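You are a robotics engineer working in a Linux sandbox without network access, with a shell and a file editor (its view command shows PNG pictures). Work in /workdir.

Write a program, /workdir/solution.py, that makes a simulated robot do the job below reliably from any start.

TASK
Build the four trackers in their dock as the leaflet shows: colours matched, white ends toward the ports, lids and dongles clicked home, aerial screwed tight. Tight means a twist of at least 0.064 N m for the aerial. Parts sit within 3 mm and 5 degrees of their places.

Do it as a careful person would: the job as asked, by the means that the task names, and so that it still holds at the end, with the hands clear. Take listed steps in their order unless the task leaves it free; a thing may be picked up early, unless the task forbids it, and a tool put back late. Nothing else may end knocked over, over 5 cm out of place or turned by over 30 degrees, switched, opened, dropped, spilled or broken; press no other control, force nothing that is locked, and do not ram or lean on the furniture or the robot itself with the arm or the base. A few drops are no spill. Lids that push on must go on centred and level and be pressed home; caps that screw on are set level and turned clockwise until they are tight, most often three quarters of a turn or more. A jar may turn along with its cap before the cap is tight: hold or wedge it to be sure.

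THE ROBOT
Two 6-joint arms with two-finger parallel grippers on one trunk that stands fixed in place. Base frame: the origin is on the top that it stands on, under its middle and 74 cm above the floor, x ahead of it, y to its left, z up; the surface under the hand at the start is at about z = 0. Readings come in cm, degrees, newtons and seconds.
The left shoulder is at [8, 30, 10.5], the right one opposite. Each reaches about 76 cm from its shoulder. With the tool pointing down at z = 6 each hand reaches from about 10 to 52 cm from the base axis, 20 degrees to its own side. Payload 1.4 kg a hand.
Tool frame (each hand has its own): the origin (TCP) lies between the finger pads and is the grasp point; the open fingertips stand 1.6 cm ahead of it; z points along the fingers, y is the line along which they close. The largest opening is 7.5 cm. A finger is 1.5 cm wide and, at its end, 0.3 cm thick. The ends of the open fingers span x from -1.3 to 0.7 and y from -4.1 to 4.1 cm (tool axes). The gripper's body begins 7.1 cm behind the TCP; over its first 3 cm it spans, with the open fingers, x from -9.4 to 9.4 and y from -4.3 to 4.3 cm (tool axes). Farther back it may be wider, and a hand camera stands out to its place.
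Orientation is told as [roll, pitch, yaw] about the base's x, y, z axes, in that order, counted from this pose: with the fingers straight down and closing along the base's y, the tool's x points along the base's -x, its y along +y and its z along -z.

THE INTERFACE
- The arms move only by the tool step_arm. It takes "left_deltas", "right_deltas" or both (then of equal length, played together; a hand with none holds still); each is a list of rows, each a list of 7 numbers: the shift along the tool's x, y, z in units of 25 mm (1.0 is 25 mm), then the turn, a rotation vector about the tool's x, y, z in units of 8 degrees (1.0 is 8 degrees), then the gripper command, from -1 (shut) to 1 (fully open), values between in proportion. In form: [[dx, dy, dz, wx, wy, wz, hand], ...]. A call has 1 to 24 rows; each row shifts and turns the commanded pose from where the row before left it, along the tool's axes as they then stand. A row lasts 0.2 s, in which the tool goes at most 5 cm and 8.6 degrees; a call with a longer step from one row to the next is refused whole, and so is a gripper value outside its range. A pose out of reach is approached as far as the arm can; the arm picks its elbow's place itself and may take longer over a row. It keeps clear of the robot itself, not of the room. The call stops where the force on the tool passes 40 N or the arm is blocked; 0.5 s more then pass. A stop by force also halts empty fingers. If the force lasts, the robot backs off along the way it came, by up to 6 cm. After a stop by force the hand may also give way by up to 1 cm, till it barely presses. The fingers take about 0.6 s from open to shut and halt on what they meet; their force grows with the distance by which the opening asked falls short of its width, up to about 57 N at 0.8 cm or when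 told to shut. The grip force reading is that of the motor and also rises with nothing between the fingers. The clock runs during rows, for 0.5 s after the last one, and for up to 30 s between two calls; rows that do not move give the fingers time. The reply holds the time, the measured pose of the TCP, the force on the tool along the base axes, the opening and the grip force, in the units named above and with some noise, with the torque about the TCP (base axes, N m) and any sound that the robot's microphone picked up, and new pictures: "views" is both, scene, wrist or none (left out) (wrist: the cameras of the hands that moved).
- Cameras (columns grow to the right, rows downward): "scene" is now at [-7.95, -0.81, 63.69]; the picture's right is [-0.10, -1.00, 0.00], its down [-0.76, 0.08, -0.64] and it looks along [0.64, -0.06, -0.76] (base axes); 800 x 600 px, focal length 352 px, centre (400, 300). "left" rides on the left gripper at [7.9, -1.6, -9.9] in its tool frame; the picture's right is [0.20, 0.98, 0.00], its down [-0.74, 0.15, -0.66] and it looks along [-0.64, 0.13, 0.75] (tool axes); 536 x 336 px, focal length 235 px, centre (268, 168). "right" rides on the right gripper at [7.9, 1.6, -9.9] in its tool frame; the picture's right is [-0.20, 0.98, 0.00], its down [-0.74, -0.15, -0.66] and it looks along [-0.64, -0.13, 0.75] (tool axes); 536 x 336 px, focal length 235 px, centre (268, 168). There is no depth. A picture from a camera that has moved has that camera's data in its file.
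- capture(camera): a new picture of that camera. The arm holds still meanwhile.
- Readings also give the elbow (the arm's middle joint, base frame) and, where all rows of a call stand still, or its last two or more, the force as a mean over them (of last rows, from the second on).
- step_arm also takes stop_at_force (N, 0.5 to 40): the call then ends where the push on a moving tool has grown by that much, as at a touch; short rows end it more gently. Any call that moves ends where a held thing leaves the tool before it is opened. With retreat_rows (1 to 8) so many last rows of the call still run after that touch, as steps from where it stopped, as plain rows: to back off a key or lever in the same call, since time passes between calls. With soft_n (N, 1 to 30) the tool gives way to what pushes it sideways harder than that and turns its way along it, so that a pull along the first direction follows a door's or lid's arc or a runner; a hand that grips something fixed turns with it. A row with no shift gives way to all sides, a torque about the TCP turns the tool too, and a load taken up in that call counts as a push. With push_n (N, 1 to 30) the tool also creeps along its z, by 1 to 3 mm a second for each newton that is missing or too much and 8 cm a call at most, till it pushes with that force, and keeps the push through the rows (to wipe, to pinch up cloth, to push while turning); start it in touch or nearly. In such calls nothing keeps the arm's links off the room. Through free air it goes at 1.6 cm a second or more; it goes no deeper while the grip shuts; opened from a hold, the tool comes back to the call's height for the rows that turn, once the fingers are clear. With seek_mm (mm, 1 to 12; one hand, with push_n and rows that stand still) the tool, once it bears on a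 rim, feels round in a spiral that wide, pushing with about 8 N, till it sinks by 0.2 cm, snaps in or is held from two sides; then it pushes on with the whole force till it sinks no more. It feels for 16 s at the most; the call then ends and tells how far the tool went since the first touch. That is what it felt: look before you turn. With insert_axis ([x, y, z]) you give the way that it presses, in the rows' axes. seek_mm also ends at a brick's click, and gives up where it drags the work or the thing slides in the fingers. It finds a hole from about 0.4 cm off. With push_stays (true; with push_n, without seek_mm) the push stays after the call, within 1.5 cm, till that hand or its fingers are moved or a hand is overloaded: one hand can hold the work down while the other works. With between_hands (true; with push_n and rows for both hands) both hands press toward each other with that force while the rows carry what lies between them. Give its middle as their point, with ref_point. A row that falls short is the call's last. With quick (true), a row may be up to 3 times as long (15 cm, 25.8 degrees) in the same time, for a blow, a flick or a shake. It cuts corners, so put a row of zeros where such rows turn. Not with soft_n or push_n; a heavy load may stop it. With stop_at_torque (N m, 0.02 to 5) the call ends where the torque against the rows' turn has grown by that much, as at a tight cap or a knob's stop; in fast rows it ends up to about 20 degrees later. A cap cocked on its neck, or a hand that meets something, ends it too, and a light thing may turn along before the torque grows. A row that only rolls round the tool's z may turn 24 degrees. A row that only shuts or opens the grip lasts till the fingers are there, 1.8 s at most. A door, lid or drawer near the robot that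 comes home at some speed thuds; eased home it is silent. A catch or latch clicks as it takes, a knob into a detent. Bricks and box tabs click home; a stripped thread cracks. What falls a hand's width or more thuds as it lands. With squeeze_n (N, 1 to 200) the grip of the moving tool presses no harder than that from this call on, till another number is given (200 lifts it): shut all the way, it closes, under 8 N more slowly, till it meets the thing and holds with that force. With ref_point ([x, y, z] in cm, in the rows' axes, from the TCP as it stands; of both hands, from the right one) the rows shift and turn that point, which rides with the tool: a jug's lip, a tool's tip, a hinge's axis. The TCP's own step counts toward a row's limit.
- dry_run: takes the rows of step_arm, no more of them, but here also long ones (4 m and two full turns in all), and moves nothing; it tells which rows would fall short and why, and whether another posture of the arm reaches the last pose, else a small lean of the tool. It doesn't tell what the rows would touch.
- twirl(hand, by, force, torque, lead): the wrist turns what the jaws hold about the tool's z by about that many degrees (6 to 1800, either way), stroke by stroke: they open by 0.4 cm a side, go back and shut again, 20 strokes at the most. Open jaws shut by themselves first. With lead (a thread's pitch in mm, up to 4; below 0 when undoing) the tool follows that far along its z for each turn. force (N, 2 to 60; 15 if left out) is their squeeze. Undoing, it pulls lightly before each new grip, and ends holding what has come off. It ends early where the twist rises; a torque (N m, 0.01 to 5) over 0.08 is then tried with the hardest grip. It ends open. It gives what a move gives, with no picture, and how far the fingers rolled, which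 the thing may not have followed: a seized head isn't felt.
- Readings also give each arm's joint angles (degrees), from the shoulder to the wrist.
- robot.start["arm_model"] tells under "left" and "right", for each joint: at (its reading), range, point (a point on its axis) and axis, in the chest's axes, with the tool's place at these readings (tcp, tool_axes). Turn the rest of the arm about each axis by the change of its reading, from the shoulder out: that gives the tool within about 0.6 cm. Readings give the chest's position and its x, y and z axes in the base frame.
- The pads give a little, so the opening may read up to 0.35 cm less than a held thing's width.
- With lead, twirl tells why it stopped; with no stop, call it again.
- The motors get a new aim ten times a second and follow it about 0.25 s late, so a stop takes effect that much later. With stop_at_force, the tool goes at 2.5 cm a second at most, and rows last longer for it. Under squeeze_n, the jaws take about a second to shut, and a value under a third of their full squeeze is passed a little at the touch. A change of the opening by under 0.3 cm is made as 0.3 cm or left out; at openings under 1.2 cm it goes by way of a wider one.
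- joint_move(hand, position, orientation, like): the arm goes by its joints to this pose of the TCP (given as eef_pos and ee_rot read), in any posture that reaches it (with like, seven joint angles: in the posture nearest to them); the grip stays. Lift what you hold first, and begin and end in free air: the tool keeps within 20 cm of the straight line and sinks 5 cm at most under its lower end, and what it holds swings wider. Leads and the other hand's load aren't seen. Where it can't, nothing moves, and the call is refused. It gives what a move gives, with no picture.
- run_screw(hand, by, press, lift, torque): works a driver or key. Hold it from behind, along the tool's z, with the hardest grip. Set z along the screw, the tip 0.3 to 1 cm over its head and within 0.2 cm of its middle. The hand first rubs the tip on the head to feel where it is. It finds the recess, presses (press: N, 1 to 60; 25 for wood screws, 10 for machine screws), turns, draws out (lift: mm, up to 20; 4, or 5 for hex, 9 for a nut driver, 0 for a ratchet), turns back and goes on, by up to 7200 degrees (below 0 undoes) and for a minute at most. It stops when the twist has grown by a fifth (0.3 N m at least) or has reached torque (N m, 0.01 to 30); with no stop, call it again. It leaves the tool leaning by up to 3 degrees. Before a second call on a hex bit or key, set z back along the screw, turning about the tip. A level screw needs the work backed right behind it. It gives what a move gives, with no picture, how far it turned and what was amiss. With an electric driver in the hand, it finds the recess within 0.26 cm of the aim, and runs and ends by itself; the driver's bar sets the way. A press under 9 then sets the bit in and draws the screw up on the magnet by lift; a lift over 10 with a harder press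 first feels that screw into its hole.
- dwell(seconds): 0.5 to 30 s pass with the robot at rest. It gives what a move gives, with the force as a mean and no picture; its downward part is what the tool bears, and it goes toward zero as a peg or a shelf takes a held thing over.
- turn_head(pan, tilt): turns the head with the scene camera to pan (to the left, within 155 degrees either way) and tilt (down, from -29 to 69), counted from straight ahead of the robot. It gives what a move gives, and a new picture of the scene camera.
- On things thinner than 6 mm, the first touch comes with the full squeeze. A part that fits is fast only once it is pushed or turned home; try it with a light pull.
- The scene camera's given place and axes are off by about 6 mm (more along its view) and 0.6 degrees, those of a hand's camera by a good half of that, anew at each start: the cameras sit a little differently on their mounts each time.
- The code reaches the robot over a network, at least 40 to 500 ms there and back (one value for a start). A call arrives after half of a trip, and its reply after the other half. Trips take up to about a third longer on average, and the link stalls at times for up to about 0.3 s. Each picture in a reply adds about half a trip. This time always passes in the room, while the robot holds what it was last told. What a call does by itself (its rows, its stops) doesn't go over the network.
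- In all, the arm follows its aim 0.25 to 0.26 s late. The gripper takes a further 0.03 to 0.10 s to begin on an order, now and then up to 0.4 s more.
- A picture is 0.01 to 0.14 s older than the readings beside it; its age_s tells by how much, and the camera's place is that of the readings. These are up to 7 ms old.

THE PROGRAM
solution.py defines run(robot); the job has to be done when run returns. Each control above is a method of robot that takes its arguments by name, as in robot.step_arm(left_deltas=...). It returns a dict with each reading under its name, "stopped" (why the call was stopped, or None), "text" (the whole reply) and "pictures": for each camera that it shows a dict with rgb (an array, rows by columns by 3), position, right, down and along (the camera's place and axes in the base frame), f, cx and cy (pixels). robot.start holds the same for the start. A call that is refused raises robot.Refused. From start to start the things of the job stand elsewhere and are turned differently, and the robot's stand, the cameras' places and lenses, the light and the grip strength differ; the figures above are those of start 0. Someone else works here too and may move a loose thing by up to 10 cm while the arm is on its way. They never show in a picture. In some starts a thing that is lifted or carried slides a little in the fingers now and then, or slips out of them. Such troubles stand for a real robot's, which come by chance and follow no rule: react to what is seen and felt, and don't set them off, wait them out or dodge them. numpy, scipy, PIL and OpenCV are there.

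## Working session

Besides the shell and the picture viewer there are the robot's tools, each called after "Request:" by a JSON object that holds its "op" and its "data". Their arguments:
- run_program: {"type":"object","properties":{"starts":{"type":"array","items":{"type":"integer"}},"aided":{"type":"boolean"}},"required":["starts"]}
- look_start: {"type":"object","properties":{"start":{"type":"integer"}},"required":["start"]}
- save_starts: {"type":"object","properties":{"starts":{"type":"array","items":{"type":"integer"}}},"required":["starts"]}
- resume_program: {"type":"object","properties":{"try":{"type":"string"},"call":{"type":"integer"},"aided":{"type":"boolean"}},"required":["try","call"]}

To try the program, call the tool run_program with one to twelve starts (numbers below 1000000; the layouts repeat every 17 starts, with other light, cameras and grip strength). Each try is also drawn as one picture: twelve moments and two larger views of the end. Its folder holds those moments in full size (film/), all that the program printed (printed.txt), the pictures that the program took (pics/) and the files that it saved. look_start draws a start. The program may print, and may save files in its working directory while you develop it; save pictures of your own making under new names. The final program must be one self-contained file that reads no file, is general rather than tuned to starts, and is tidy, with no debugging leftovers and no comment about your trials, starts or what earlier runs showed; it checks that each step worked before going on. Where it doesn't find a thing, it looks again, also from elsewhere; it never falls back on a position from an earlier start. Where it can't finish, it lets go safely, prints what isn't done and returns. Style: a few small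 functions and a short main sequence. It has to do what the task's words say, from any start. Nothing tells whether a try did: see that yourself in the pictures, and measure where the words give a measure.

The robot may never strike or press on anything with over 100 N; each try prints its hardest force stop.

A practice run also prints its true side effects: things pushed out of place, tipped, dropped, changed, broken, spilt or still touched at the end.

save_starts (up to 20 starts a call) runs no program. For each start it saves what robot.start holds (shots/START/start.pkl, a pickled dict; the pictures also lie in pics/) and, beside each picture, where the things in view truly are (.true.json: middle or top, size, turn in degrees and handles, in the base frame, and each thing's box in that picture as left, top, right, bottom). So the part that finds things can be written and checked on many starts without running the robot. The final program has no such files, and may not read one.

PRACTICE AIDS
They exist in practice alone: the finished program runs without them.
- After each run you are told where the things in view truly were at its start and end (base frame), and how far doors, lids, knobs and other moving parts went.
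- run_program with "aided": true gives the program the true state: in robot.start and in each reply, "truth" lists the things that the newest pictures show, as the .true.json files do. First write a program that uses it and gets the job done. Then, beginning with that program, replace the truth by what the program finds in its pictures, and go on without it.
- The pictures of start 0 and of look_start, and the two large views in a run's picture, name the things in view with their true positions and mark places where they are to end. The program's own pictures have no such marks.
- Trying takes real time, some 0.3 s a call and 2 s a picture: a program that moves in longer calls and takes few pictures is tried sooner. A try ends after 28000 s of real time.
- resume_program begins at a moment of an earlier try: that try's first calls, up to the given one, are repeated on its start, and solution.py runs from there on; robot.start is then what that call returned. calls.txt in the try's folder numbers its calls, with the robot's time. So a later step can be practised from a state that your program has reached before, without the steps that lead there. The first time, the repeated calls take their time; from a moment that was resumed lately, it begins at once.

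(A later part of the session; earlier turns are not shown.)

```bash
cd /workdir && cat src/1_geometry.py src/7_work.py
```

```text
"""Builds the four trackers in their dock, in the leaflet's order: aerial, shells, batteries, lids, dongles.

Lengths are in cm, angles in degrees, forces in N. Poses are 4x4 matrices in the base frame unless said otherwise.
"""
from collections import namedtuple
from copy import copy
from itertools import product

import cv2
import numpy as np
from scipy.spatial.transform import Rotation

inv, norm = np.linalg.inv, np.linalg.norm
rng = np.random.default_rng(0)


class Trouble(Exception):
    """A step did not work as planned."""


# ---------------------------------------------------------------- Poses

def shift(x=0., y=0., z=0.):
    T = np.eye(4)
    T[:3, 3] = x, y, z
    return T


def turn(axis, degrees):
    c, s = np.cos(np.radians(degrees)), np.sin(np.radians(degrees))
    i, j = {'x': (1, 2), 'y': (2, 0), 'z': (0, 1)}[axis]
    T = np.eye(4)
    T[i, i], T[i, j], T[j, i], T[j, j] = c, -s, s, c
    return T


def frame(origin, y, z):
    """The pose with these y and z axes."""
    T = shift(*origin)
    T[:3, :3] = np.c_[np.cross(y, z), y, z]
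    return T


def pose(v):
    """The pose of a shift and a rotation vector (radians)."""
    T = shift(*v[:3])
    T[:3, :3] = cv2.Rodrigues(np.array(v[3:], float))[0]
    return T


def vector(T):
    return np.r_[T[:3, 3], Rotation.from_matrix(T[:3, :3]).as_rotvec()]


def apply(T, points):
    return np.asarray(points) @ T[:3, :3].T + T[:3, 3]


def unit(v):
    return v / np.maximum(norm(v, axis=-1, keepdims=True), 1e-9)


def yaw_of(T):
    return np.degrees(np.arctan2(T[1, 0], T[0, 0]))


def apart(A, B):
    """Distance and angle between two poses."""
    v = vector(inv(A) @ B)
    return norm(v[:3]), np.degrees(norm(v[3:]))


def about(point, R):
    return shift(*point) @ R @ shift(*-np.asarray(point, float))


def grid(*axes):
    return np.array(list(product(*axes)), float)


CORNERS = grid(*[(-1, 1)] * 3)


# ---------------------------------------------------------------- The robot's build

SIDE = {'left': 1, 'right': -1}
UPPER, FORE, BEND = 26.4, np.hypot(24.5, 6), np.degrees(np.arctan2(6, 24.5))
LIMITS = np.array([[-140, -88, BEND + 8, -88, 10, -118], [165, 118, 175, 88, 170, 118]])
STIFFNESS = np.array([80, 80, 80, 10, 10, 10.])  # N m per radian
FRICTION = np.array([.24, .55, .35, .27, .4, .35])  # how far each joint trails its command
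PARK = np.array([0, -25, 76, 65, 90, 0.])
DOWN, TIP, PAD = turn('y', 180), shift(0, 0, 1.55), shift(0, 0, 1.2)
MOUNT = {'left': shift(7.93, -1.655, -9.91) @ turn('x', -10) @ turn('y', -40) @ turn('z', 74.56),
         'right': shift(7.91, 1.655, -9.97) @ turn('x', 10) @ turn('y', -40) @ turn('z', 105.3)}
# A finger's corners in the tool frame, with y counted from its pad.
FINGER = np.array([[.69, .01, 1.547], [.619, .296, 1.481], [.642, .751, -1.172], [.649, 3.061, -6.719],
                   [-.61, -.024, 1.459], [-8.391, .381, -6.885], [.92, .3, -6.7]])


def links(side, q):
    """The frames of the six joints and of the tool."""
    frames = [shift(6, 30 * side, 10.5) @ turn('z', -side * q[0])]
    for offset, axis, angle in (((2, 0, 0), 'y', q[1]), ((0, 0, UPPER), 'y', q[2]), ((-6, 0, 24.5), 'y', q[3]),
                                ((0, 0, 7.4), 'x', side * (90 - q[4])), ((0, 0, 0), 'z', -side * q[5])):
        step = turn(axis, angle)
        step[:3, 3] = offset
        frames.append(frames[-1] @ step)
    return frames + [frames[-1] @ shift(4.4, 0, 16.63)]


def joints(side, T):
    """The joint angles that give this tool pose; out of reach they break LIMITS."""
    wrist = apply(T, [-4.4, 0, -16.63]) - [6, 30 * side, 10.5]
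    swing = np.degrees(np.arctan2(wrist[1], wrist[0]))
    L = turn('z', -swing) @ T
    pitch, lean = np.degrees(np.arctan2(L[0, 2], L[2, 2])) % 360, -np.degrees(np.arcsin(np.clip(L[1, 2], -1, 1)))
    r = np.hypot(*wrist[:2]) - 2 - 7.4 * np.sin(np.radians(pitch))
    z = wrist[2] - 7.4 * np.cos(np.radians(pitch))
    bend = np.arccos(np.clip((r * r + z * z - UPPER ** 2 - FORE ** 2) / (2 * UPPER * FORE), -1, 1))
    shoulder = np.degrees(np.arctan2(r, z) - np.arctan2(FORE * np.sin(bend), UPPER + FORE * np.cos(bend)))
    elbow = np.degrees(bend) + BEND
    roll = yaw_of(turn('x', -lean) @ turn('y', -pitch) @ L)
    return np.array([-side * swing, shoulder, elbow, pitch - shoulder - elbow, 90 - side * lean, -side * roll])


def slack(q):
    """How far a posture is from the joints' limits, and from having the wrist over the base."""
    radius = 2 + np.sin(np.radians(np.cumsum(q[1:4]) - [0, BEND, 0])) @ [UPPER, FORE, 7.4]
    return min((q - LIMITS[0]).min(), (LIMITS[1] - q).min(), 3 * (radius - 4))


def wind_up(side, q, force, point):
    """How far the soft joints must be commanded beyond q to exert a force at a point."""
    F = links(side, q)
    axes = np.array([-side * F[0][:3, 2], F[1][:3, 1], F[2][:3, 1], F[3][:3, 1], -side * F[4][:3, 0], -side * F[5][:3, 2]])
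    levers = (point - np.array([f[:3, 3] for f in F[:6]])) / 100
    return np.degrees((axes * np.cross(levers, force)).sum(1) / STIFFNESS)


def hand_balls(name):
    """Balls (x, y, z, radius, direction in which they open) that stand for a shut hand."""
    balls = []
    for z in (1.45, .7, -.2, -1.2, -2.2, -3.1, -4, -4.9, -5.8, -6.7, -9):
        back, thick = np.interp(-z, [-1.5, 3.1, 4.9], [-.6, -4.9, -8.4]), np.interp(-z, [-1.5, 1.17, 6.7], [.3, .75, 3.06])
        r = np.interp(-z, [-1.5, 7], [.1, .45])
        for x, y, s in product(np.linspace(back + r, .7 - r, 3 + int(-back / 1.4)), np.linspace(r, thick - r, 2 + (z < -3)), (1, -1)):
            balls.append([x, s * y, z, r, s])
    balls += [[*p, .5, 0] for p in grid(np.linspace(-9.4, 1, 7), np.linspace(-4.3, 4.3, 6), [-7.2])]
    balls += [[*p, .5, 0] for p in grid([-9.4, -4.2, 1], [-4.3, 0, 4.3], [-10])]
    camera = apply(MOUNT[name], [0, 0, -1])
    balls += [[*p, 1.2, 0] for p in np.linspace([-2, 0, -11], camera, 7)] + [[*camera, 2.5, 0]]
    return np.array(balls + [[-4.4, 0, z, 3.8, 0] for z in (-12, -15, -18)])


def block(T, half, radius=0.):
    """An obstacle: a box, grown by a radius."""
    return np.r_[T[:3, :3].ravel(), T[:3, 3], half, radius]


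def capsule(a, b, radius):
    a, b = np.array(a, float), np.array(b, float)
    z = unit(b - a)
    return block(frame((a + b) / 2, unit(np.cross(z, [.6, .8, .01])), z), [0, 0, norm(b - a) / 2], radius)


def distances(points, blocks):
    """From each point to each obstacle, as an array of obstacles by points."""
    local = (points - blocks[:, None, 9:12]) @ blocks[:, :9].reshape(-1, 3, 3)
    return norm(np.maximum(abs(local) - blocks[:, None, 12:15], 0), axis=2) - blocks[:, 15:]


def outline(obstacle):
    """Points whose hull holds an obstacle."""
    corners = CORNERS * obstacle[12:15] @ obstacle[:9].reshape(3, 3).T + obstacle[9:12]
    return (corners[:, None] + obstacle[15] * unit(grid(*[(-1, 0, 1)] * 3))).reshape(-1, 3)


FOOT = {name: capsule([6, 30 * side, 0], [6, 30 * side, 10.5], 6.7) for name, side in SIDE.items()}
STAND = [capsule([0, 0, 4], [-16, 0, 58], 4.4), capsule([0, 0, 0], [0, 0, 4], 6.2),
         *(block(shift(6, 30 * side, .4), [3.8, 10.2, .5]) for side in (1, -1))]
# What the robot itself keeps its hands out of, to within about half a centimetre.
KEEP_OUT = [*STAND[:2], *(capsule([6, 30 * side, 0], [6, 30 * side, 8.9], 6) for side in (1, -1)),
            *(block(shift(6.2, 30 * side, 4.3), [1.2, 8.7, 0], 2.5) for side in (1, -1))]


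# ---------------------------------------------------------------- Handling a part

FIRM, LIGHT = 45, 3  # squeezes: to carry a part, and to let it turn between the pads


def approach(cell, name, place):
    """Plans a move and brings its hand over the part, till a look from there bears the plan out."""
    for _ in range(8):
        move = plan(cell, cell.find(name), place)
        arm, (spare, high), cell.focus = move.arm, berth(move.thing), move.thing
        cell.park(but=arm)
        cell.notice(arm.travel(arm.over(move.thing.T @ move.grasp.T, high), move.grasp.width + spare, look=True), 28)
        for thing in cell.loose:
            distance, angle = apart(thing.T, move.thing.T)
            if thing.name == name and distance < 1.5 and angle < 15 and thing.quality > SURE:
                if pick_effort(arm, thing, move.grasp, cell.obstacles(arm, but=thing)) < NEVER:
                    cell.focus = thing
                    return move._replace(thing=thing)
    raise Trouble('it is never where it was seen')


def look_closely(cell, shot, thing):
    """A part as a picture from right over it shows it."""
    height, tilt = (.3, 3) if thing.perched else (.08 + .004 * cell.off_dock(thing), .5)
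    seen = recognise(shot, thing.name, thing.T, doubt(.35, .35, height, tilt, tilt, 2), cell.around(thing), margin=1.2)
    hidden = cell.shown(shot, thing) < .4
    if seen.quality < (SURE if hidden else .27) or apart(seen.T, thing.T)[1] > 15:
        if not (thing.perched or hidden):
            raise Trouble('it is not under the hand')
        seen = thing
    if thing.kind in PRINTED and not thing.perched and right_way_up(shot, seen.model, seen.T) < -.04:
        raise Trouble('it lies the other way up')
    return seen.T


def straddle(cell, arm, thing, grasp):
    """Lowers the fingers around a part, as widely open as there is room for. Gives the part's pose."""
    blocks = cell.obstacles(arm, but=thing)
    wider = min((1.2, .6, 0), key=lambda wider: pick_effort(arm, thing, grasp, blocks, wider) - wider)
    arm.opening, T = min(grasp.width + berth(thing)[0] + wider, 7.5), thing.T
    for _ in range(3):
        shot, lag = arm.hover(shift(z=1.6) @ T @ grasp.T)
        T = look_closely(cell, shot, thing)
        if arm.land(T @ grasp.T, lag):
            break
    return T


def take(cell, move):
    arm, grasp, square = move.arm, move.grasp, move.final if move.aside else move.grasp
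    T = straddle(cell, arm, move.thing, grasp)
    arm.grip(0, squeeze_n=FIRM)
    least = 1.5 * min(move.thing.model.half) if move.aside else grasp.width - .2
    if not least < arm.read('width') < grasp.width + .25:
        raise Trouble('the fingers did not close on it')
    offset = vector(inv(arm.tool()) @ T @ grasp.T) * [1, 0, 1, 0, 1, 0]
    arm.held = Thing(move.thing.name, pose(offset) @ inv(square.T))
    cell.loose.remove(move.thing)
    arm.rise(3.5)


def release(arm, spare, high):
    """Takes the load off the hand, opens it and lifts it clear. Gives the picture from there."""
    arm.play((arm.reading(), 2))
    arm.held = None
    arm.grip(arm.read('width') + .2 + spare)
    return arm.rise(high, look=True)


def set_down(cell, arm, T):
    """Puts the held part on the table."""
    thing, tool = Thing(arm.held.name, T), T @ inv(arm.held.T)
    arm.travel(arm.over(tool, 3.3))
    legs, lag = arm.descent(shift(z=.3) @ tool)
    arm.play(*legs, (arm.solve(tool, [0, 0, -1.5], T[:3, 3]) + lag, 3))
    cell.loose.append(thing)
    cell.focus = thing
    release(arm, *berth(thing))


def refit(cell, arm, shot, dock, guesses, enough=.45):
    """Fits the held part from each guess (a pose, its covariance, its pivot and a handicap). Tells how well the best agrees."""
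    model, others = arm.held.model, [(DOCK, dock), *((thing.model, thing.T) for thing in cell.assembly(dock))]
    if arm.held.kind == 'dongle':
        shot = shot.keyed(HUES[arm.held.name[1]])
    fits = [(*fit_model(shot, model, T, spread, others, pivot)[:2], handicap) for T, spread, pivot, handicap in guesses]
    T, agreed, _ = max(fits, key=lambda found: found[1] - found[2], default=(None, 0, 0))
    if agreed > enough:
        arm.held = Thing(arm.held.name, inv(arm.tool()) @ T)
    return agreed


def check_grip(arm):
    if arm.read('width') < .6:
        raise Trouble('it has slipped from the fingers')


def hidden_in_hand(cell, arm):
    return arm.held.kind == 'dongle' and arm.blind(arm.tool(), apply(arm.tool(), TIP[:3, 3]), cell.obstacles(arm))


def sight(cell, arm, shot):
    """Finds the dock in a hand's picture, and how the part lies in the fingers. Gives the dock's pose."""
    check_grip(arm)
    dock = cell.sight_dock(shot, [Thing(arm.held.name, arm.tool() @ arm.held.T)])
    if dock is None:
        raise Trouble('the dock is not where it was')
    T, pads = arm.tool() @ arm.held.T, arm.tool() @ PAD
    if hidden_in_hand(cell, arm):
        return dock
    ray = np.r_[unit(PAD[:3, 3] - arm.mount[:3, 3]), 0, 0, 0]
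    flat = np.eye(6) - .9 * np.outer(ray, ray) * (arm.held.kind in SLIM)
    guesses = (T, flat @ doubt(.1, .03, .1, .7, 1.5, .7) @ flat, pads, 0), (T, doubt(.4, .04, .4, 1, 7, 1), pads, .08)
    agreed = refit(cell, arm, shot, dock, guesses)
    if agreed < .5 and arm.held.kind == 'dongle':
        turned = [about(pads[:3, 3], pose([0, 0, 0, *np.radians(angle) * pads[:3, 1]])) @ T for angle in range(-48, 49, 8)]
        refit(cell, arm, shot, dock, [(T, doubt(.3, .04, .3, 1, 5, 1), pads, 0) for T in turned], max(.55, agreed + .15))
    elif agreed < .35:
        raise Trouble('it is not to be seen in the fingers')
    return dock


def gauge(cell, arm, tilts, likeliest, level):
    """Finds how a slim part is tilted in the fingers, by the level in the dock's frame that its foot stands on, if any."""
    shot = arm.play((arm.command, 1), look=True)
    check_grip(arm)
    part, tool, guesses = arm.held, arm.tool(), []
    dock = cell.sight_dock(shot, [Thing(part.name, tool @ part.T)])
    dock, sole = cell.dock if dock is None else dock, CORNERS[::2] * [*SEATS[part.kind].corner, part.model.half[2] - .07]
    for tilt in tilts:
        T = tool @ about(PAD[:3, 3], turn('y', tilt_of(part.T) - tilt)) @ part.T
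        height, handicap = apply(inv(dock) @ T, sole)[:, 2].min(), .15 * ((tilt - likeliest) / 25) ** 2
        if level is None:
            guesses.append((T, doubt(.3, .04, .3, 1, 7, 1), tool @ PAD, handicap))
        elif abs(height - level) < .9:
            T = shift(z=level - height) @ T
            foot = shift(*apply(T, sole.mean(0))) @ turn('z', yaw_of(tool))
            guesses.append((T, doubt(.35, .04, .03, 1, 7, 1), foot, handicap + abs(height - level) / 8))
    return refit(cell, arm, shot, dock, guesses) > .45


def stand_up(cell, move):
    """Swings a dongle's plug down: it is held lightly and pushed against the side of the dock."""
    arm, end = move.arm, move.final.tilt
    for _ in range(4):
        start, found = tilt_of(arm.held.T), plan_swing(cell, move, arm.held.T)
        if not found:
            break
        wall, poses = found
        out = wall[:3, 1]
        arm.travel(arm.over(shift(*1.5 * out) @ poses[0], 3.5))
        if not arm.land(shift(*.6 * out) @ poses[0]) and arm.tool()[2, 3] > poses[0][2, 3] + .8:
            raise Trouble('it does not get down beside the dock')
        arm.grip(0, squeeze_n=LIGHT)
        arm.play(*((arm.solve(T, -1.3 * out, apply(T, PAD[:3, 3])), 3) for T in poses), lenient=True)
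        for _ in range(10):
            short = (arm.tool() @ PAD - poses[-1] @ PAD)[:3, 3] @ out
            if short < .12:
                break
            arm.play((arm.solve(shift(*-max(.8 * short, .25) * out) @ arm.tool(arm.command)), 2))
        arm.grip(0, squeeze_n=FIRM)
        arm.play((arm.solve(shift(*2 * out + [0, 0, .5]) @ poses[-1]), 4))
        touching = arm.touch_down()
        if not gauge(cell, arm, start + np.linspace(.3, 1.3, 10) * (end - start), end, -DOCK_TOP if touching else None):
            raise Trouble('it is not to be seen in the fingers')
        arm.rise(4)
        tilt = tilt_of(arm.held.T)
        tool = shift(z=SEATS['dongle'].rest) @ cell.dock @ move.goal @ grasp_of(move.thing, move.final.yaw, tilt).T
        if touching and (abs(tilt - end) < 7 or abs(tilt - end) < 16 and effort(arm, tool, cell.obstacles(arm), move.grasp.width, 3) < 9):
            return
        if touching and abs(tilt - start) < 3:
            break
    raise Trouble('it does not stand up in the fingers')


# ---------------------------------------------------------------- Fitting a part into the dock

def cornered(part, foot, signs, offset, height, tilted):
    """The tool's pose for a held part, off its place and dipped toward one corner of its foot."""
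    corner = np.array(SEATS[part.kind].corner)
    lean = tilted * signs * (corner != 0) * np.minimum(14, 5.4 / np.maximum(abs(corner), .1))
    dip = about([*signs * abs(corner), 0], turn('y', lean[0]) @ turn('x', -lean[1]))
    return foot @ shift(*offset * signs * np.sign(corner), height) @ dip @ shift(z=part.model.half[2]) @ inv(part.T)


def feel_in(cell, arm, place, lag):
    """Dips one corner of the held part over the rim, works it into that corner and levels it. Tells if it sank in.

    The pushes go along x and y by turns: a slanting one would stick on the first wall that it meets.
    """
    part, seat = arm.held, SEATS[arm.held.kind]
    foot, depth = place @ shift(z=seat.rest - part.model.half[2]), seat.rim - seat.rest
    blocks, width, options = cell.obstacles(arm), arm.read('width'), []
    pushes = [(3.5, 0, 4), (3.5, 0, 1), (0, 0, 2), (0, 3.5, 4), (0, 3.5, 1), (0, 0, 2)] * 2 * any(seat.corner)
    stages = [(-.25, depth - .2, 1, [0, 0, -2.5], 3), *((0, depth - .2, 1, [x, y, -2.5], rows) for x, y, rows in pushes),
              (0, depth - .2, 0, [.7, .7, -3], 5), (0, 0, 0, [0, 0, -4], 3)]
    for signs in grid((-1, 1), (-1, 1)):
        axes = foot[:3, :3] * [*signs * np.sign(seat.corner), 1]
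        legs = [(arm.solve(cornered(part, foot, signs, *where), axes @ force, foot[:3, 3]) + lag, rows)
                for *where, force, rows in stages]
        start, room = cornered(part, foot, signs, -.25, depth + .1, 1), min(arm.self_clearance(q, width) for q, _ in legs[:7])
        cost = effort(arm, shift(z=-.3) @ start, blocks, width, 1.7) + 20 * max(0, .9 - room)
        options.append((cost + cell.whim(), arm.descent(start, lag)[0] + legs))
    arm.play(*min(options, key=lambda option: option[0])[1], lenient=True)
    miss = (inv(place) @ arm.tool() @ part.T)[:3, 3]
    return norm(miss[:2]) < (.3 if any(seat.corner) else .22) and miss[2] - seat.rest < max(.2, depth / 2)


def click_home(cell, arm, place):
    """Presses the held part down, a little harder each time, till it is heard to snap in."""
    tool = arm.tool()
    for force in SEATS[arm.held.kind].push + np.arange(0, 13, 4):
        if 'snap' not in cell.sounds:
            arm.play((arm.solve(tool, [0, 0, -force], place[:3, 3]), 5), lenient=True)
    arm.play((arm.solve(tool), 4))
    return 'snap' in cell.sounds


def insert(cell, arm, goal, click):
    """Brings the held part to its goal in the dock and lets go of it there. Gives the picture from above it."""
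    seat, cell.sounds = SEATS[arm.held.kind], ''
    dock = sight(cell, arm, arm.travel(arm.over(cell.dock @ goal @ inv(arm.held.T), seat.rim + 2.5), look=True))
    for tries, along in enumerate((0, 0, .15, -.15, 0)):  # along the line of sight, a picture tells least
        lag = None
        for _ in range(2):
            q = arm.solve(shift(z=seat.rest) @ dock @ goal @ inv(arm.held.T))
            if slack(q) < 0 or arm.clearance(q, cell.obstacles(arm), arm.read('width')) < -.3:
                raise Trouble('it has turned in the fingers')
            shot, lag = arm.hover(shift(z=seat.rim + .7) @ dock @ goal @ inv(arm.held.T), lag)
            dock = sight(cell, arm, shot)
        aside = along * unit(arm.tool()[:3, 0] * [1, 1, 0]) + rng.normal(0, .015 * tries, 3) * [1, 1, 0]
        sunk = feel_in(cell, arm, shift(*aside) @ dock @ goal, lag)
        if sunk and (not click or click_home(cell, arm, dock @ goal)):
            return release(arm, seat.spare, berth(arm.held)[1] - 1.5)
        if not sunk and arm.held.kind in SLIM and not hidden_in_hand(cell, arm):
            tilt = tilt_of(arm.held.T)
            gauge(cell, arm, tilt + np.arange(-14, 15, 7), tilt, seat.z + seat.rim - arm.held.model.half[2])
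        cell.setbacks += 1
        arm.play((arm.reading(), 2))
        dock = sight(cell, arm, arm.rise(seat.rim + 1.5, look=True))
    raise Trouble('it does not go in')


def seated(cell, shot, name, goal):
    """Tells if a picture shows a part sitting at its goal in the dock."""
    dock = cell.sight_dock(shot, [Thing(name, cell.dock @ goal)])
    thing = Thing(name, (cell.dock if dock is None else dock) @ goal)
    T, agreed, _ = fit_model(shot, thing.model, thing.T, doubt(.15, .15, .15, 2, 2, 2), cell.around(thing))
    distance, angle = apart(T, thing.T)
    return distance < .4 and angle < 5 if agreed > .5 else 'snap' in cell.sounds


def install(cell, name, place):
    """Fetches a part and fits it, by way of other places where one grasp cannot do it."""
    for _ in range(10):
        move = approach(cell, name, place)
        take(cell, move)
        if move.aside:
            set_down(cell, move.arm, move.goal)
            continue
        if move.grasp.tilt != move.final.tilt:
            stand_up(cell, move)
        home = apart(move.goal, place)[0] < 1
        shot = insert(cell, move.arm, move.goal, click=home and SEATS[name[0]].push > 0)
        cell.focus = Thing(name, cell.dock @ move.goal)
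        if not seated(cell, shot, name, move.goal):
            raise Trouble('it does not sit right')
        if home:
            cell.focus = None
            return cell.fitted.append(Thing(name, move.goal))
        cell.loose.append(cell.focus)
    raise Trouble('it does not get to its place')


def make_room(cell, jobs):
    """Slides the dock a little, once at the most, if the next place in it is too near the robot for a hand."""
    slide = not cell.slid and awkwardness(cell, jobs[:1]) > 6 and plan_slide(cell, jobs)
    if not slide:
        return
    (arm, T, way, length), force, aim, gone = slide, 4, 1, 0
    cell.park(but=arm)
    arm.travel(arm.over(T, 4), 0)
    arm.land(T)
    cell.slid = True
    while gone < length + .7 and force < 28:
        arm.play((arm.solve(shift(*aim * way) @ T, force * way, apply(T, TIP[:3, 3])), 3), lenient=True)
        gone = (arm.tool() @ TIP - T @ TIP)[:3, 3] @ way
        aim, force = (aim, force + 1) if gone < aim - .1 else (aim + .3, force)
    cell.origin = shift(*max(0, gone - .9) * way) @ cell.origin
    cell.variance[:3, :3] += np.diag([.05, .05, 1])
    cell.assume(cell.belief)
    arm.play((arm.solve(shift(*(gone - 1) * way) @ T), 3))
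    cell.sight_dock(arm.rise(6, look=True))
    cell.survey()


def twirl(cell):
    """Takes the aerial in a fresh, square grip and turns it on. Gives the robot's reply."""
    aerial, options = Thing(AERIAL, cell.dock @ place_of(*AERIAL)), []
    for arm in cell.arms:
        blocks = cell.obstacles(arm)
        costs = [pick_effort(arm, aerial, grasp_of(aerial, yaw, 0), blocks) for yaw in range(0, 360, 15)]
        options += [(np.roll(costs, -i + 5)[:11].sum() + 9 * costs[i] + cell.whim(), arm, 15 * i) for i in range(24)]
    _, arm, yaw = min(options, key=lambda option: option[0])
    grasp, (spare, high) = grasp_of(aerial, yaw, 0), berth(aerial)
    cell.park(but=arm)
    cell.sight_dock(arm.travel(arm.over(aerial.T @ grasp.T, high), grasp.width + spare, look=True))
    straddle(cell, arm, Thing(AERIAL, cell.dock @ place_of(*AERIAL)), grasp)
    reply = cell.call('twirl', hand=arm.name, by=600, force=20, torque=.13, lead=.7)
    arm.anchor()
    arm.grip(grasp.width + spare)
    arm.rise(high)
    return reply


def tighten(cell):
    """Screws the aerial down till it stands twice the twist that is asked for in three grips running.

    One would not do: in a crooked grip the twist rises too.
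    """
    firm = 0
    for _ in range(12):
        reply = twirl(cell)
        firm = 1 + firm * (reply['fingers rolled'] < 25) if 'rose to the torque' in str(reply['stopped']) else 0
        if firm == 3:
            cell.tight = True
            return
    raise Trouble('the aerial does not come tight')


# ---------------------------------------------------------------- The job

def recover(cell):
    """Frees the hands, puts down what they hold, and parks the arms."""
    for arm in cell.arms:
        if arm.held and arm.read('width') > .6:
            arm.rise(max(2.5, 12 - arm.tool()[2, 3]))
            set_down(cell, arm, parking_spot(cell, arm))
        elif abs(arm.command - PARK).max() > 4:
            if arm.held:
                cell.focus, arm.held = Thing(arm.held.name, arm.tool() @ arm.held.T), None
            release(arm, 1.2 * (arm.read('width') > .6), max(1, 12 - arm.tool()[2, 3]))
    cell.park()


def parking_spot(cell, arm):
    thing, blocks = Thing(arm.held.name, arm.tool() @ arm.held.T), cell.obstacles(arm)
    for T in (spot @ thing.levelled() for spot in free_spots(cell, thing)):
        if effort(arm, T @ inv(arm.held.T), blocks, arm.read('width') + 1.4, 5) < 15:
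            return T
    raise Trouble('there is no room to put it down')


def persist(cell, step, *arguments):
    """Does a step; after a mishap, looks for the part and at the table anew, and tries again."""
    cell.setbacks = 0
    for attempt in range(10):
        try:
            if attempt:
                recover(cell)
                if cell.focus:
                    cell.locate(cell.focus)
                    cell.focus = None
                cell.survey()
            return step(cell, *arguments)
        except Exception as trouble:
            if attempt == 9:
                raise
            print(f'Trying again: {trouble}.')
            cell.setbacks += 1


def get_ready(cell):
    """Parks the arms, and learns where the things and the hands truly are."""
    for arm in cell.arms:
        arm.play((np.r_[arm.command[0], PARK[1], arm.command[2:]], 2), (PARK, 2))
    persist(cell, Cell.survey)
    for arm in cell.arms:
        persist(cell, Cell.calibrate, arm)
    persist(cell, Cell.survey)
    persist(cell, Cell.take_stock)


def pending(cell):
    """The parts that are still to be fitted, in the leaflet's order."""
    jobs = [AERIAL, *product(('shell', 'battery', 'lid', 'dongle'), BAYS)]
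    return [job for job in jobs if all(apart(thing.T, place_of(*job))[0] > .1 for thing in cell.fitted)]


def build(cell):
    """Fits what is pending. Within a step, the bays nearest to an arm's base come first, while there is most room."""
    room = lambda colour: norm(abs(apply(cell.dock, [BAYS.get(colour, 0), PORT_Y, 0])[:2] - [6, 0]) - [0, 30])
    todo = sorted(pending(cell), key=lambda job: (list(SEATS).index(job[0]), room(job[1])))
    jobs = [(job if job in STOCK else (job[0], None), place_of(*job)) for job in todo]
    for i, (name, place) in enumerate(jobs):
        persist(cell, make_room, jobs[i:])
        persist(cell, install, name, place)
        if name == AERIAL:
            persist(cell, tighten)


def run(robot):
    cell = Cell(robot)
    try:
        get_ready(cell)
        for _ in range(2):
            build(cell)
            persist(cell, Cell.audit)
            if not pending(cell):
                break
    except Exception as trouble:
        print(f'Stopped, because {trouble}.')
        try:
            recover(cell)
        except Exception as trouble:
            print(f'The arms stay where they are, because {trouble}.')
    left = [f'{colour or "the"} {kind}' for kind, colour in pending(cell)] + ['tightening the aerial'] * (not cell.tight)
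    print('Not done: ' + ', '.join(left) if left else 'All four trackers are built.')
```

```bash
cd /workdir && cat src/5_cell.py
```

```text
# ---------------------------------------------------------------- The robot and what it knows of its surroundings

# How far things may be off at first: the dock (x, y, turn), the head's camera, and each arm's base, zeros and hand.
UNKNOWN = np.r_[3, 3, .05, .5, .5, .9, [.009] * 3,
                np.tile([.3, .3, .3, .015, .015, .005, .5, .7, 1, 1.5, 2.5, 2.5, *[.04] * 3, *[.003] * 3], 2)]
UNEXPLAINED = doubt(.06, .06, .05, .12, .12, .12)
SURE, CLOSE = .55, 40  # the quality from which a sighting is trusted, and the distance of a close look
HEAD_AIMS = [(100, 69), (-100, 69), (45, 52), (-45, 52), (0, 52)]
FROM_BASE = norm(abs(PLAN[..., :2] - [6, 0]) - [0, 30], axis=2)


class Cell:
    """Holds the loose things, the fitted ones (in the dock's frame), and a running estimate of all that is UNKNOWN."""

    def __init__(self, robot):
        self.robot, self.reply, self.sounds, self.setbacks, self.slid, self.tight = robot, robot.start, '', 0, False, False
        self.arms = [Arm(self, name) for name in SIDE]
        self.loose, self.fitted, self.distrusted, self.origin, self.leaflet, self.focus = [], [], [], None, None, None
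        self.belief, self.variance, self.head = np.zeros(45), np.eye(45), np.eye(4)

    def call(self, control, **arguments):
        try:
            self.reply = getattr(self.robot, control)(**arguments)
        except self.robot.Refused as refusal:
            raise Trouble(f'{control} was refused: {refusal}')
        self.sounds += str(self.reply.get('heard', ''))
        return self.reply

    def assume(self, belief):
        error = belief * UNKNOWN
        self.dock, self.head = self.origin @ pose([*error[:2], 0, 0, 0, error[2]]), pose(error[3:9])
        for arm, part in zip(self.arms, error[9:].reshape(2, 18)):
            arm.assume(part)

    def assembly(self, dock=None):
        """The parts that are in the dock."""
        return [Thing(thing.name, (self.dock if dock is None else dock) @ thing.T) for thing in self.fitted]

    def furniture(self):
        return [block(self.dock @ shift(z=-DOCK_TOP / 2), DOCK.half * [1, 1, .5]),
                block(self.leaflet @ BOARD @ shift(0, 15.3, -3), [21, 15.3, 3]), *STAND]

    def obstacles(self, arm, but=None):
        """What an arm has to keep clear of while the other one is parked."""
        other = self.arms[arm is self.arms[0]]
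        blocks = [b for thing in self.loose + self.assembly() if thing is not but for b in thing.blocks()]
        wall = block(self.leaflet @ shift(0, 31), [150, 10, 90])
        return np.array(blocks + self.furniture() + other.limbs(PARK) + [FOOT[other.name], wall])

    def body(self, *arms):
        blocks = STAND + list(FOOT.values()) + [limb for arm in arms for limb in arm.limbs(arm.reading())]
        return [outline(b) for b in blocks]

    def whim(self):
        """A random cost, so that what has failed is not tried in just the same way again."""
        return rng.uniform(0, 2 * self.setbacks)

    def park(self, but=None):
        for arm in self.arms:
            if arm is not but and abs(arm.command - PARK).max() > 4:
                arm.travel(PARK)

    # Looking

    def sight_dock(self, shot, others=()):
        """Fits the dock in a picture and learns from it. Gives its pose as the picture has it, or None."""
        def expect(belief):
            self.assume(belief)
            return inv(shot.camera()) @ self.dock

        def linearise(belief):
            moved = [expect(belief + step) for step in 1e-3 * np.eye(45)]
            here = expect(belief)
            return here, np.array([vector(inv(here) @ T) for T in moved]).T / 1e-3

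        here, H = linearise(self.belief)
        shot.T, others = shot.camera(), [(thing.model, thing.T) for thing in [*self.assembly(), *others]]
        prior = 3 * (H @ self.variance @ H.T + UNEXPLAINED) + doubt(.2, .2, .1, .2, .2, .4)
        seen, agreed, information = fit_model(shot, DOCK, self.dock, prior, others, self.dock)
        if agreed < .55:
            return None
        seen, noise, belief = inv(shot.T) @ seen, inv(information + 1e-3 * np.eye(6)) + UNEXPLAINED, self.belief
        for again in (True, False):
            gain = self.variance @ H.T @ inv(H @ self.variance @ H.T + noise)
            belief = self.belief + gain @ (vector(inv(here) @ seen) + H @ (belief - self.belief))
            if again:
                here, H = linearise(belief)
        self.belief, self.variance = belief, self.variance - gain @ H @ self.variance + np.diag([1e-5] * 3 + [1e-4] * 42)
        self.assume(belief)
        shot.T = shot.camera()
        return shot.T @ seen

    def distrust(self, thing, at_most=1.):
        """Lowers the trust in a sighting, and in later ones of that place from afar."""
        thing.quality = min(.6 * thing.quality, at_most)
        self.distrusted.append(thing)

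    def notice(self, shot, reach):
        """Brings the loose things up to date with a picture, as far as `reach`. Only a close look rules a thing out."""
        eye, fresh = shot.T[:3, 3], []
        for thing in list(self.loose):
            distance, shown = norm(thing.T[:3, 3] - eye), self.shown(shot, thing)
            if distance < reach and not thing.perched and shown > (.45 if thing.kind == 'rack' else .75):
                height = .15 if eye[2] - thing.T[2, 3] > .5 * distance else .7  # seen from the side, the arm's sag shows
                again = recognise(shot, thing.name, thing.T, doubt(.7, .7, height, 1, 1, 3), self.around(thing))
                if again.quality > SURE:
                    self.loose.remove(thing)
                    fresh.append(again)
                elif distance < CLOSE:
                    self.distrust(thing, 2 * again.quality)
        hidden = [outline(b) for b in self.furniture()[:2]] + [apply(t.T, CORNERS * t.model.half) for t in self.assembly()]
        region = (norm(PLAN - eye, axis=2) < reach) & (FROM_BASE < 72) & (apply(inv(self.leaflet), PLAN)[..., 1] < 20)
        view = PlanView(shot, 1, hidden, self.body(), region)
        self.cover = np.where(view.free & (self.cover <= 0), np.where(view.label >= BARE, 1, -1), self.cover)
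        fresh += find_things(view, fresh + [thing for thing in self.loose if thing.quality > SURE], self.setbacks > 0)
        for thing in fresh:
            if norm(thing.T[:3, 3] - eye) < CLOSE and thing.quality > SURE:
                self.distrusted = [other for other in self.distrusted if not thing.overlaps(other)]
            thing.quality *= .6 ** sum(map(thing.overlaps, self.distrusted))
        ranked, self.loose = sorted(fresh + self.loose, key=lambda thing: -thing.quality - .2 * (thing in fresh)), []
        for thing in ranked:
            if thing.quality > (.3 if self.lacks(thing.name, SURE) else SURE) and not any(map(thing.overlaps, self.loose)):
                self.loose.append(thing)

    def count(self, name, quality):
        return sum(thing.name == name and thing.quality > quality for thing in self.loose + self.fitted)

    def lacks(self, name, quality=0):
        return self.count(name, quality) < STOCK[name]

    def shown(self, shot, thing):
        """The share of a thing that a picture should show."""
        eye, points = shot.T[:3, 3], apply(thing.T, thing.model.points)
        depth = render(self.around(thing), eye, unit(points - eye))[0]
        return shot.shows(points) * np.mean(depth > norm(points - eye, axis=1) - 1.5)

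    def around(self, thing):
        """The models that may hide a thing or show behind it."""
        others = [t for t in self.loose + self.assembly() if t.name != thing.name or not t.overlaps(thing)]
        near = [(t.model, t.T) for t in others if norm(t.T[:3, 3] - thing.T[:3, 3]) < 12]
        return near + [(DOCK, self.dock)] * bool(self.off_dock(thing) < 7)

    def off_dock(self, thing):
        return norm(np.maximum(abs(apply(inv(self.dock), thing.T[:3, 3])) - DOCK.half, 0)[:2])

    def head_shot(self, pan, tilt):
        picture = self.call('turn_head', pan=pan, tilt=tilt)['pictures']['scene']
        given = pose(vector(frame(picture['position'], unit(picture['down']), unit(picture['along']))))
        return Shot(picture, lambda: given @ self.head, self.body(*self.arms))

    def survey(self):
        """Parks the arms and looks over the whole table with the head. Gives the pictures."""
        self.park()
        shots = [self.head_shot(pan + rng.uniform(-8, 8) * (self.setbacks > 1), tilt) for pan, tilt in HEAD_AIMS][::-1]
        if self.origin is None or all([self.sight_dock(shot) is None for shot in shots[:3]]):
            (dock, merit), shot = max(((find_dock(shot), shot) for shot in shots), key=lambda found: found[0][1])
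            if merit < .45:
                raise Trouble('the dock is not to be seen')
            dock = fit_model(shot, DOCK, dock, doubt(.5, .5, .6, .6, .6, 1.5))[0]
            self.origin = shift(*dock[:2, 3], DOCK_TOP) @ turn('z', yaw_of(dock))
            self.belief[:3], self.variance[:3], self.variance[:, :3] = 0, 0, 0
            self.variance[:3, :3] = np.eye(3)
            for shot in shots[:3]:
                self.sight_dock(shot)
        for shot in shots:
            shot.T = shot.camera()
        self.leaflet = max((find_leaflet(shot) for shot in shots[:3]), key=lambda found: found[1])[0]
        self.cover = np.zeros(PLAN.shape[:2], np.float32)  # 1: bare table, -1: something else, 0: not in any picture
        self.visited = []
        for shot in shots:
            self.notice(shot, 115)
        if self.lacks(AERIAL) and not self.setbacks:
            self.loose += [Thing(AERIAL, thing.T @ SOCKET, .5) for thing in self.loose if thing.kind == 'rack']
        return shots

    def audit(self):
        """Strikes off the fitted parts that are not in their places, judging each stack from its top."""
        shots = self.survey()
        for part in self.fitted[::-1]:
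            if not any(part.overlaps(other) and other.T[2, 3] > part.T[2, 3] for other in self.fitted):
                thing = Thing(part.name, self.dock @ part.T)
                seen = [recognise(shot, thing.name, thing.T, doubt(.2, .2, .15, 2, 2, 2), self.around(thing), margin=9)
                        for shot in shots if self.shown(shot, thing) > .75]
                if seen and not any(found.quality > .45 and apart(found.T, thing.T)[0] < .5 for found in seen):
                    self.fitted.remove(part)

    def viewpoints(self, arm, target, margin, height):
        """Some postures from which a hand's camera has a point in view, from about this far above."""
        blocks, found = self.obstacles(arm), []
        for _ in range(2500):
            R = turn('z', rng.uniform(0, 360)) @ DOWN @ turn('y', rng.normal(0, 16)) @ turn('x', rng.normal(0, 13))
            camera = R @ arm.mount
            ray = camera[:3, :3] @ [rng.uniform(-.5, .5), rng.uniform(-.45, 0), 1]
            T = shift(*target + ray * rng.uniform(.8, 1.2) * height / min(ray[2], -.01) - camera[:3, 3]) @ R
            q = arm.solve(T)
            if unit(ray)[2] < -.4 and slack(q) > 5 and arm.clearance(q, blocks, 7.5, floor=1.5) > margin:
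                found += [q] * bool(arm.self_clearance(q, 7.5) > 2.5)
            if len(found) == 25:
                break
        return sorted(found, key=lambda q: norm(arm.tool(q)[:3, 3] - target))[:15]

    def view_anew(self, arm, target, margin, height, been):
        """A hand's picture of a point, from a side unlike those that the hand has been at."""
        choices = self.viewpoints(arm, target, margin, height)
        if choices:
            self.park(but=arm)
            been.append(max(choices, key=lambda q: min((norm(q - other) for other in been), default=0)))
            return arm.travel(been[-1], 7.5, margin, look=True)

    def calibrate(self, arm):
        """Shows the dock to a hand's camera from several sides."""
        been, sighted = [], 0
        for _ in range(12):
            shot = self.view_anew(arm, apply(self.dock, [rng.uniform(-8, 8), 0, 0]), 3 if sighted < 2 else 2, 18.5, been)
            sighted += shot is not None and self.sight_dock(shot) is not None
            if sighted == 6:
                return
        if sighted < 3:
            raise Trouble(f'the {arm.name} hand cannot see the dock')

    def locate(self, lost):
        """Looks from three sides for a part that may have fallen or been knocked over near its last known place."""
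        near, been, shots = lost.T[:3, 3] * [1, 1, 0], [], []
        for arm in sorted(self.arms, key=lambda arm: -arm.side * near[1]):
            shots = shots or [shot for _ in range(3) if (shot := self.view_anew(arm, near + [0, 0, 2], 3.5, 21, been))]
        known = [thing for thing in self.loose if thing is not lost]
        for shot in shots:
            vivid = cv2.dilate(np.float32(np.ptp(shot.rgb, axis=2) > .2 + .2 * shot.rgb.max(2)), np.ones((9, 9)))
            shot.free = shot.without([outline(self.furniture()[1])]) * np.maximum(shot.without(self.body()), vivid)
            self.sight_dock(shot)
        scene = [(DOCK, self.dock), *((t.model, t.T) for t in known + self.assembly() if norm(t.T[:3, 3] - near) < 28)]
        if shots:
            thing = fallen(shots, scene, lost.name, near)
            self.loose = known + [thing] * bool(thing)
            self.distrusted += [lost] * (not thing)

    def explore(self):
        """Looks with a hand at a doubtful thing, or else at the likeliest place that no picture has explained."""
        points, cover = PLAN[::5, ::5], self.cover[::5, ::5]
        known = self.furniture() + list(FOOT.values()) + [b for thing in self.loose for b in thing.blocks()]
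        likely = (distances(points.reshape(-1, 3), np.array(known)).min(0) > 2.5).reshape(cover.shape) & (cover <= 0)
        likely = cv2.blur(np.float32(likely & (FROM_BASE[::5, ::5] < 62)), (4, 4)) * (apply(inv(self.leaflet), points)[..., 1] < 10)
        table = cv2.GaussianBlur(cover, (0, 0), 7) / (cv2.GaussianBlur(abs(cover), (0, 0), 7) + .03)
        likely *= np.exp(4 * table - (norm(points - self.dock[:3, 3], axis=2) / 45) ** 2)
        doubtful = [t.T[:3, 3] for t in sorted(self.loose, key=lambda t: t.quality)
                    if (self.lacks(t.name, SURE) if t.quality <= SURE else self.count(t.name, SURE) > STOCK[t.name])]
        doubtful = [point for point in doubtful if all(norm(point - other) > 2 for other in self.visited)]
        target = doubtful[0] if doubtful else points.reshape(-1, 3)[likely.argmax()]
        self.cover[norm(PLAN - target, axis=2) < 4] = 1
        self.visited.append(target)
        for arm in sorted(self.arms, key=lambda arm: -arm.side * target[1]):
            for q in sorted(self.viewpoints(arm, target, 4, 24), key=lambda q: apart(arm.tool(q), self.dock)[0])[:1]:
                self.park(but=arm)
                return self.notice(arm.travel(q, 7.5, 2.5, look=True), 42)

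    def take_stock(self):
        """Looks for all that the head has not made out."""
        for _ in range(8):
            if any(self.lacks(name, SURE) for name in STOCK):
                self.explore()

    def find(self, name):
        """The loose things of this name, fallen ones before all. If none is known, looks again, and from elsewhere."""
        for search in range(14):
            found = [thing for thing in self.loose if thing.name == name and (thing.quality > SURE or search > 9)]
            if found:
                return [thing for thing in found if thing.perched or thing.upset() or not self.off_dock(thing)][:1] or found
            if search == 1:
                self.survey()
            elif search or any(thing.name == name for thing in self.loose):
                self.explore()
        raise Trouble('it is not to be found')
```

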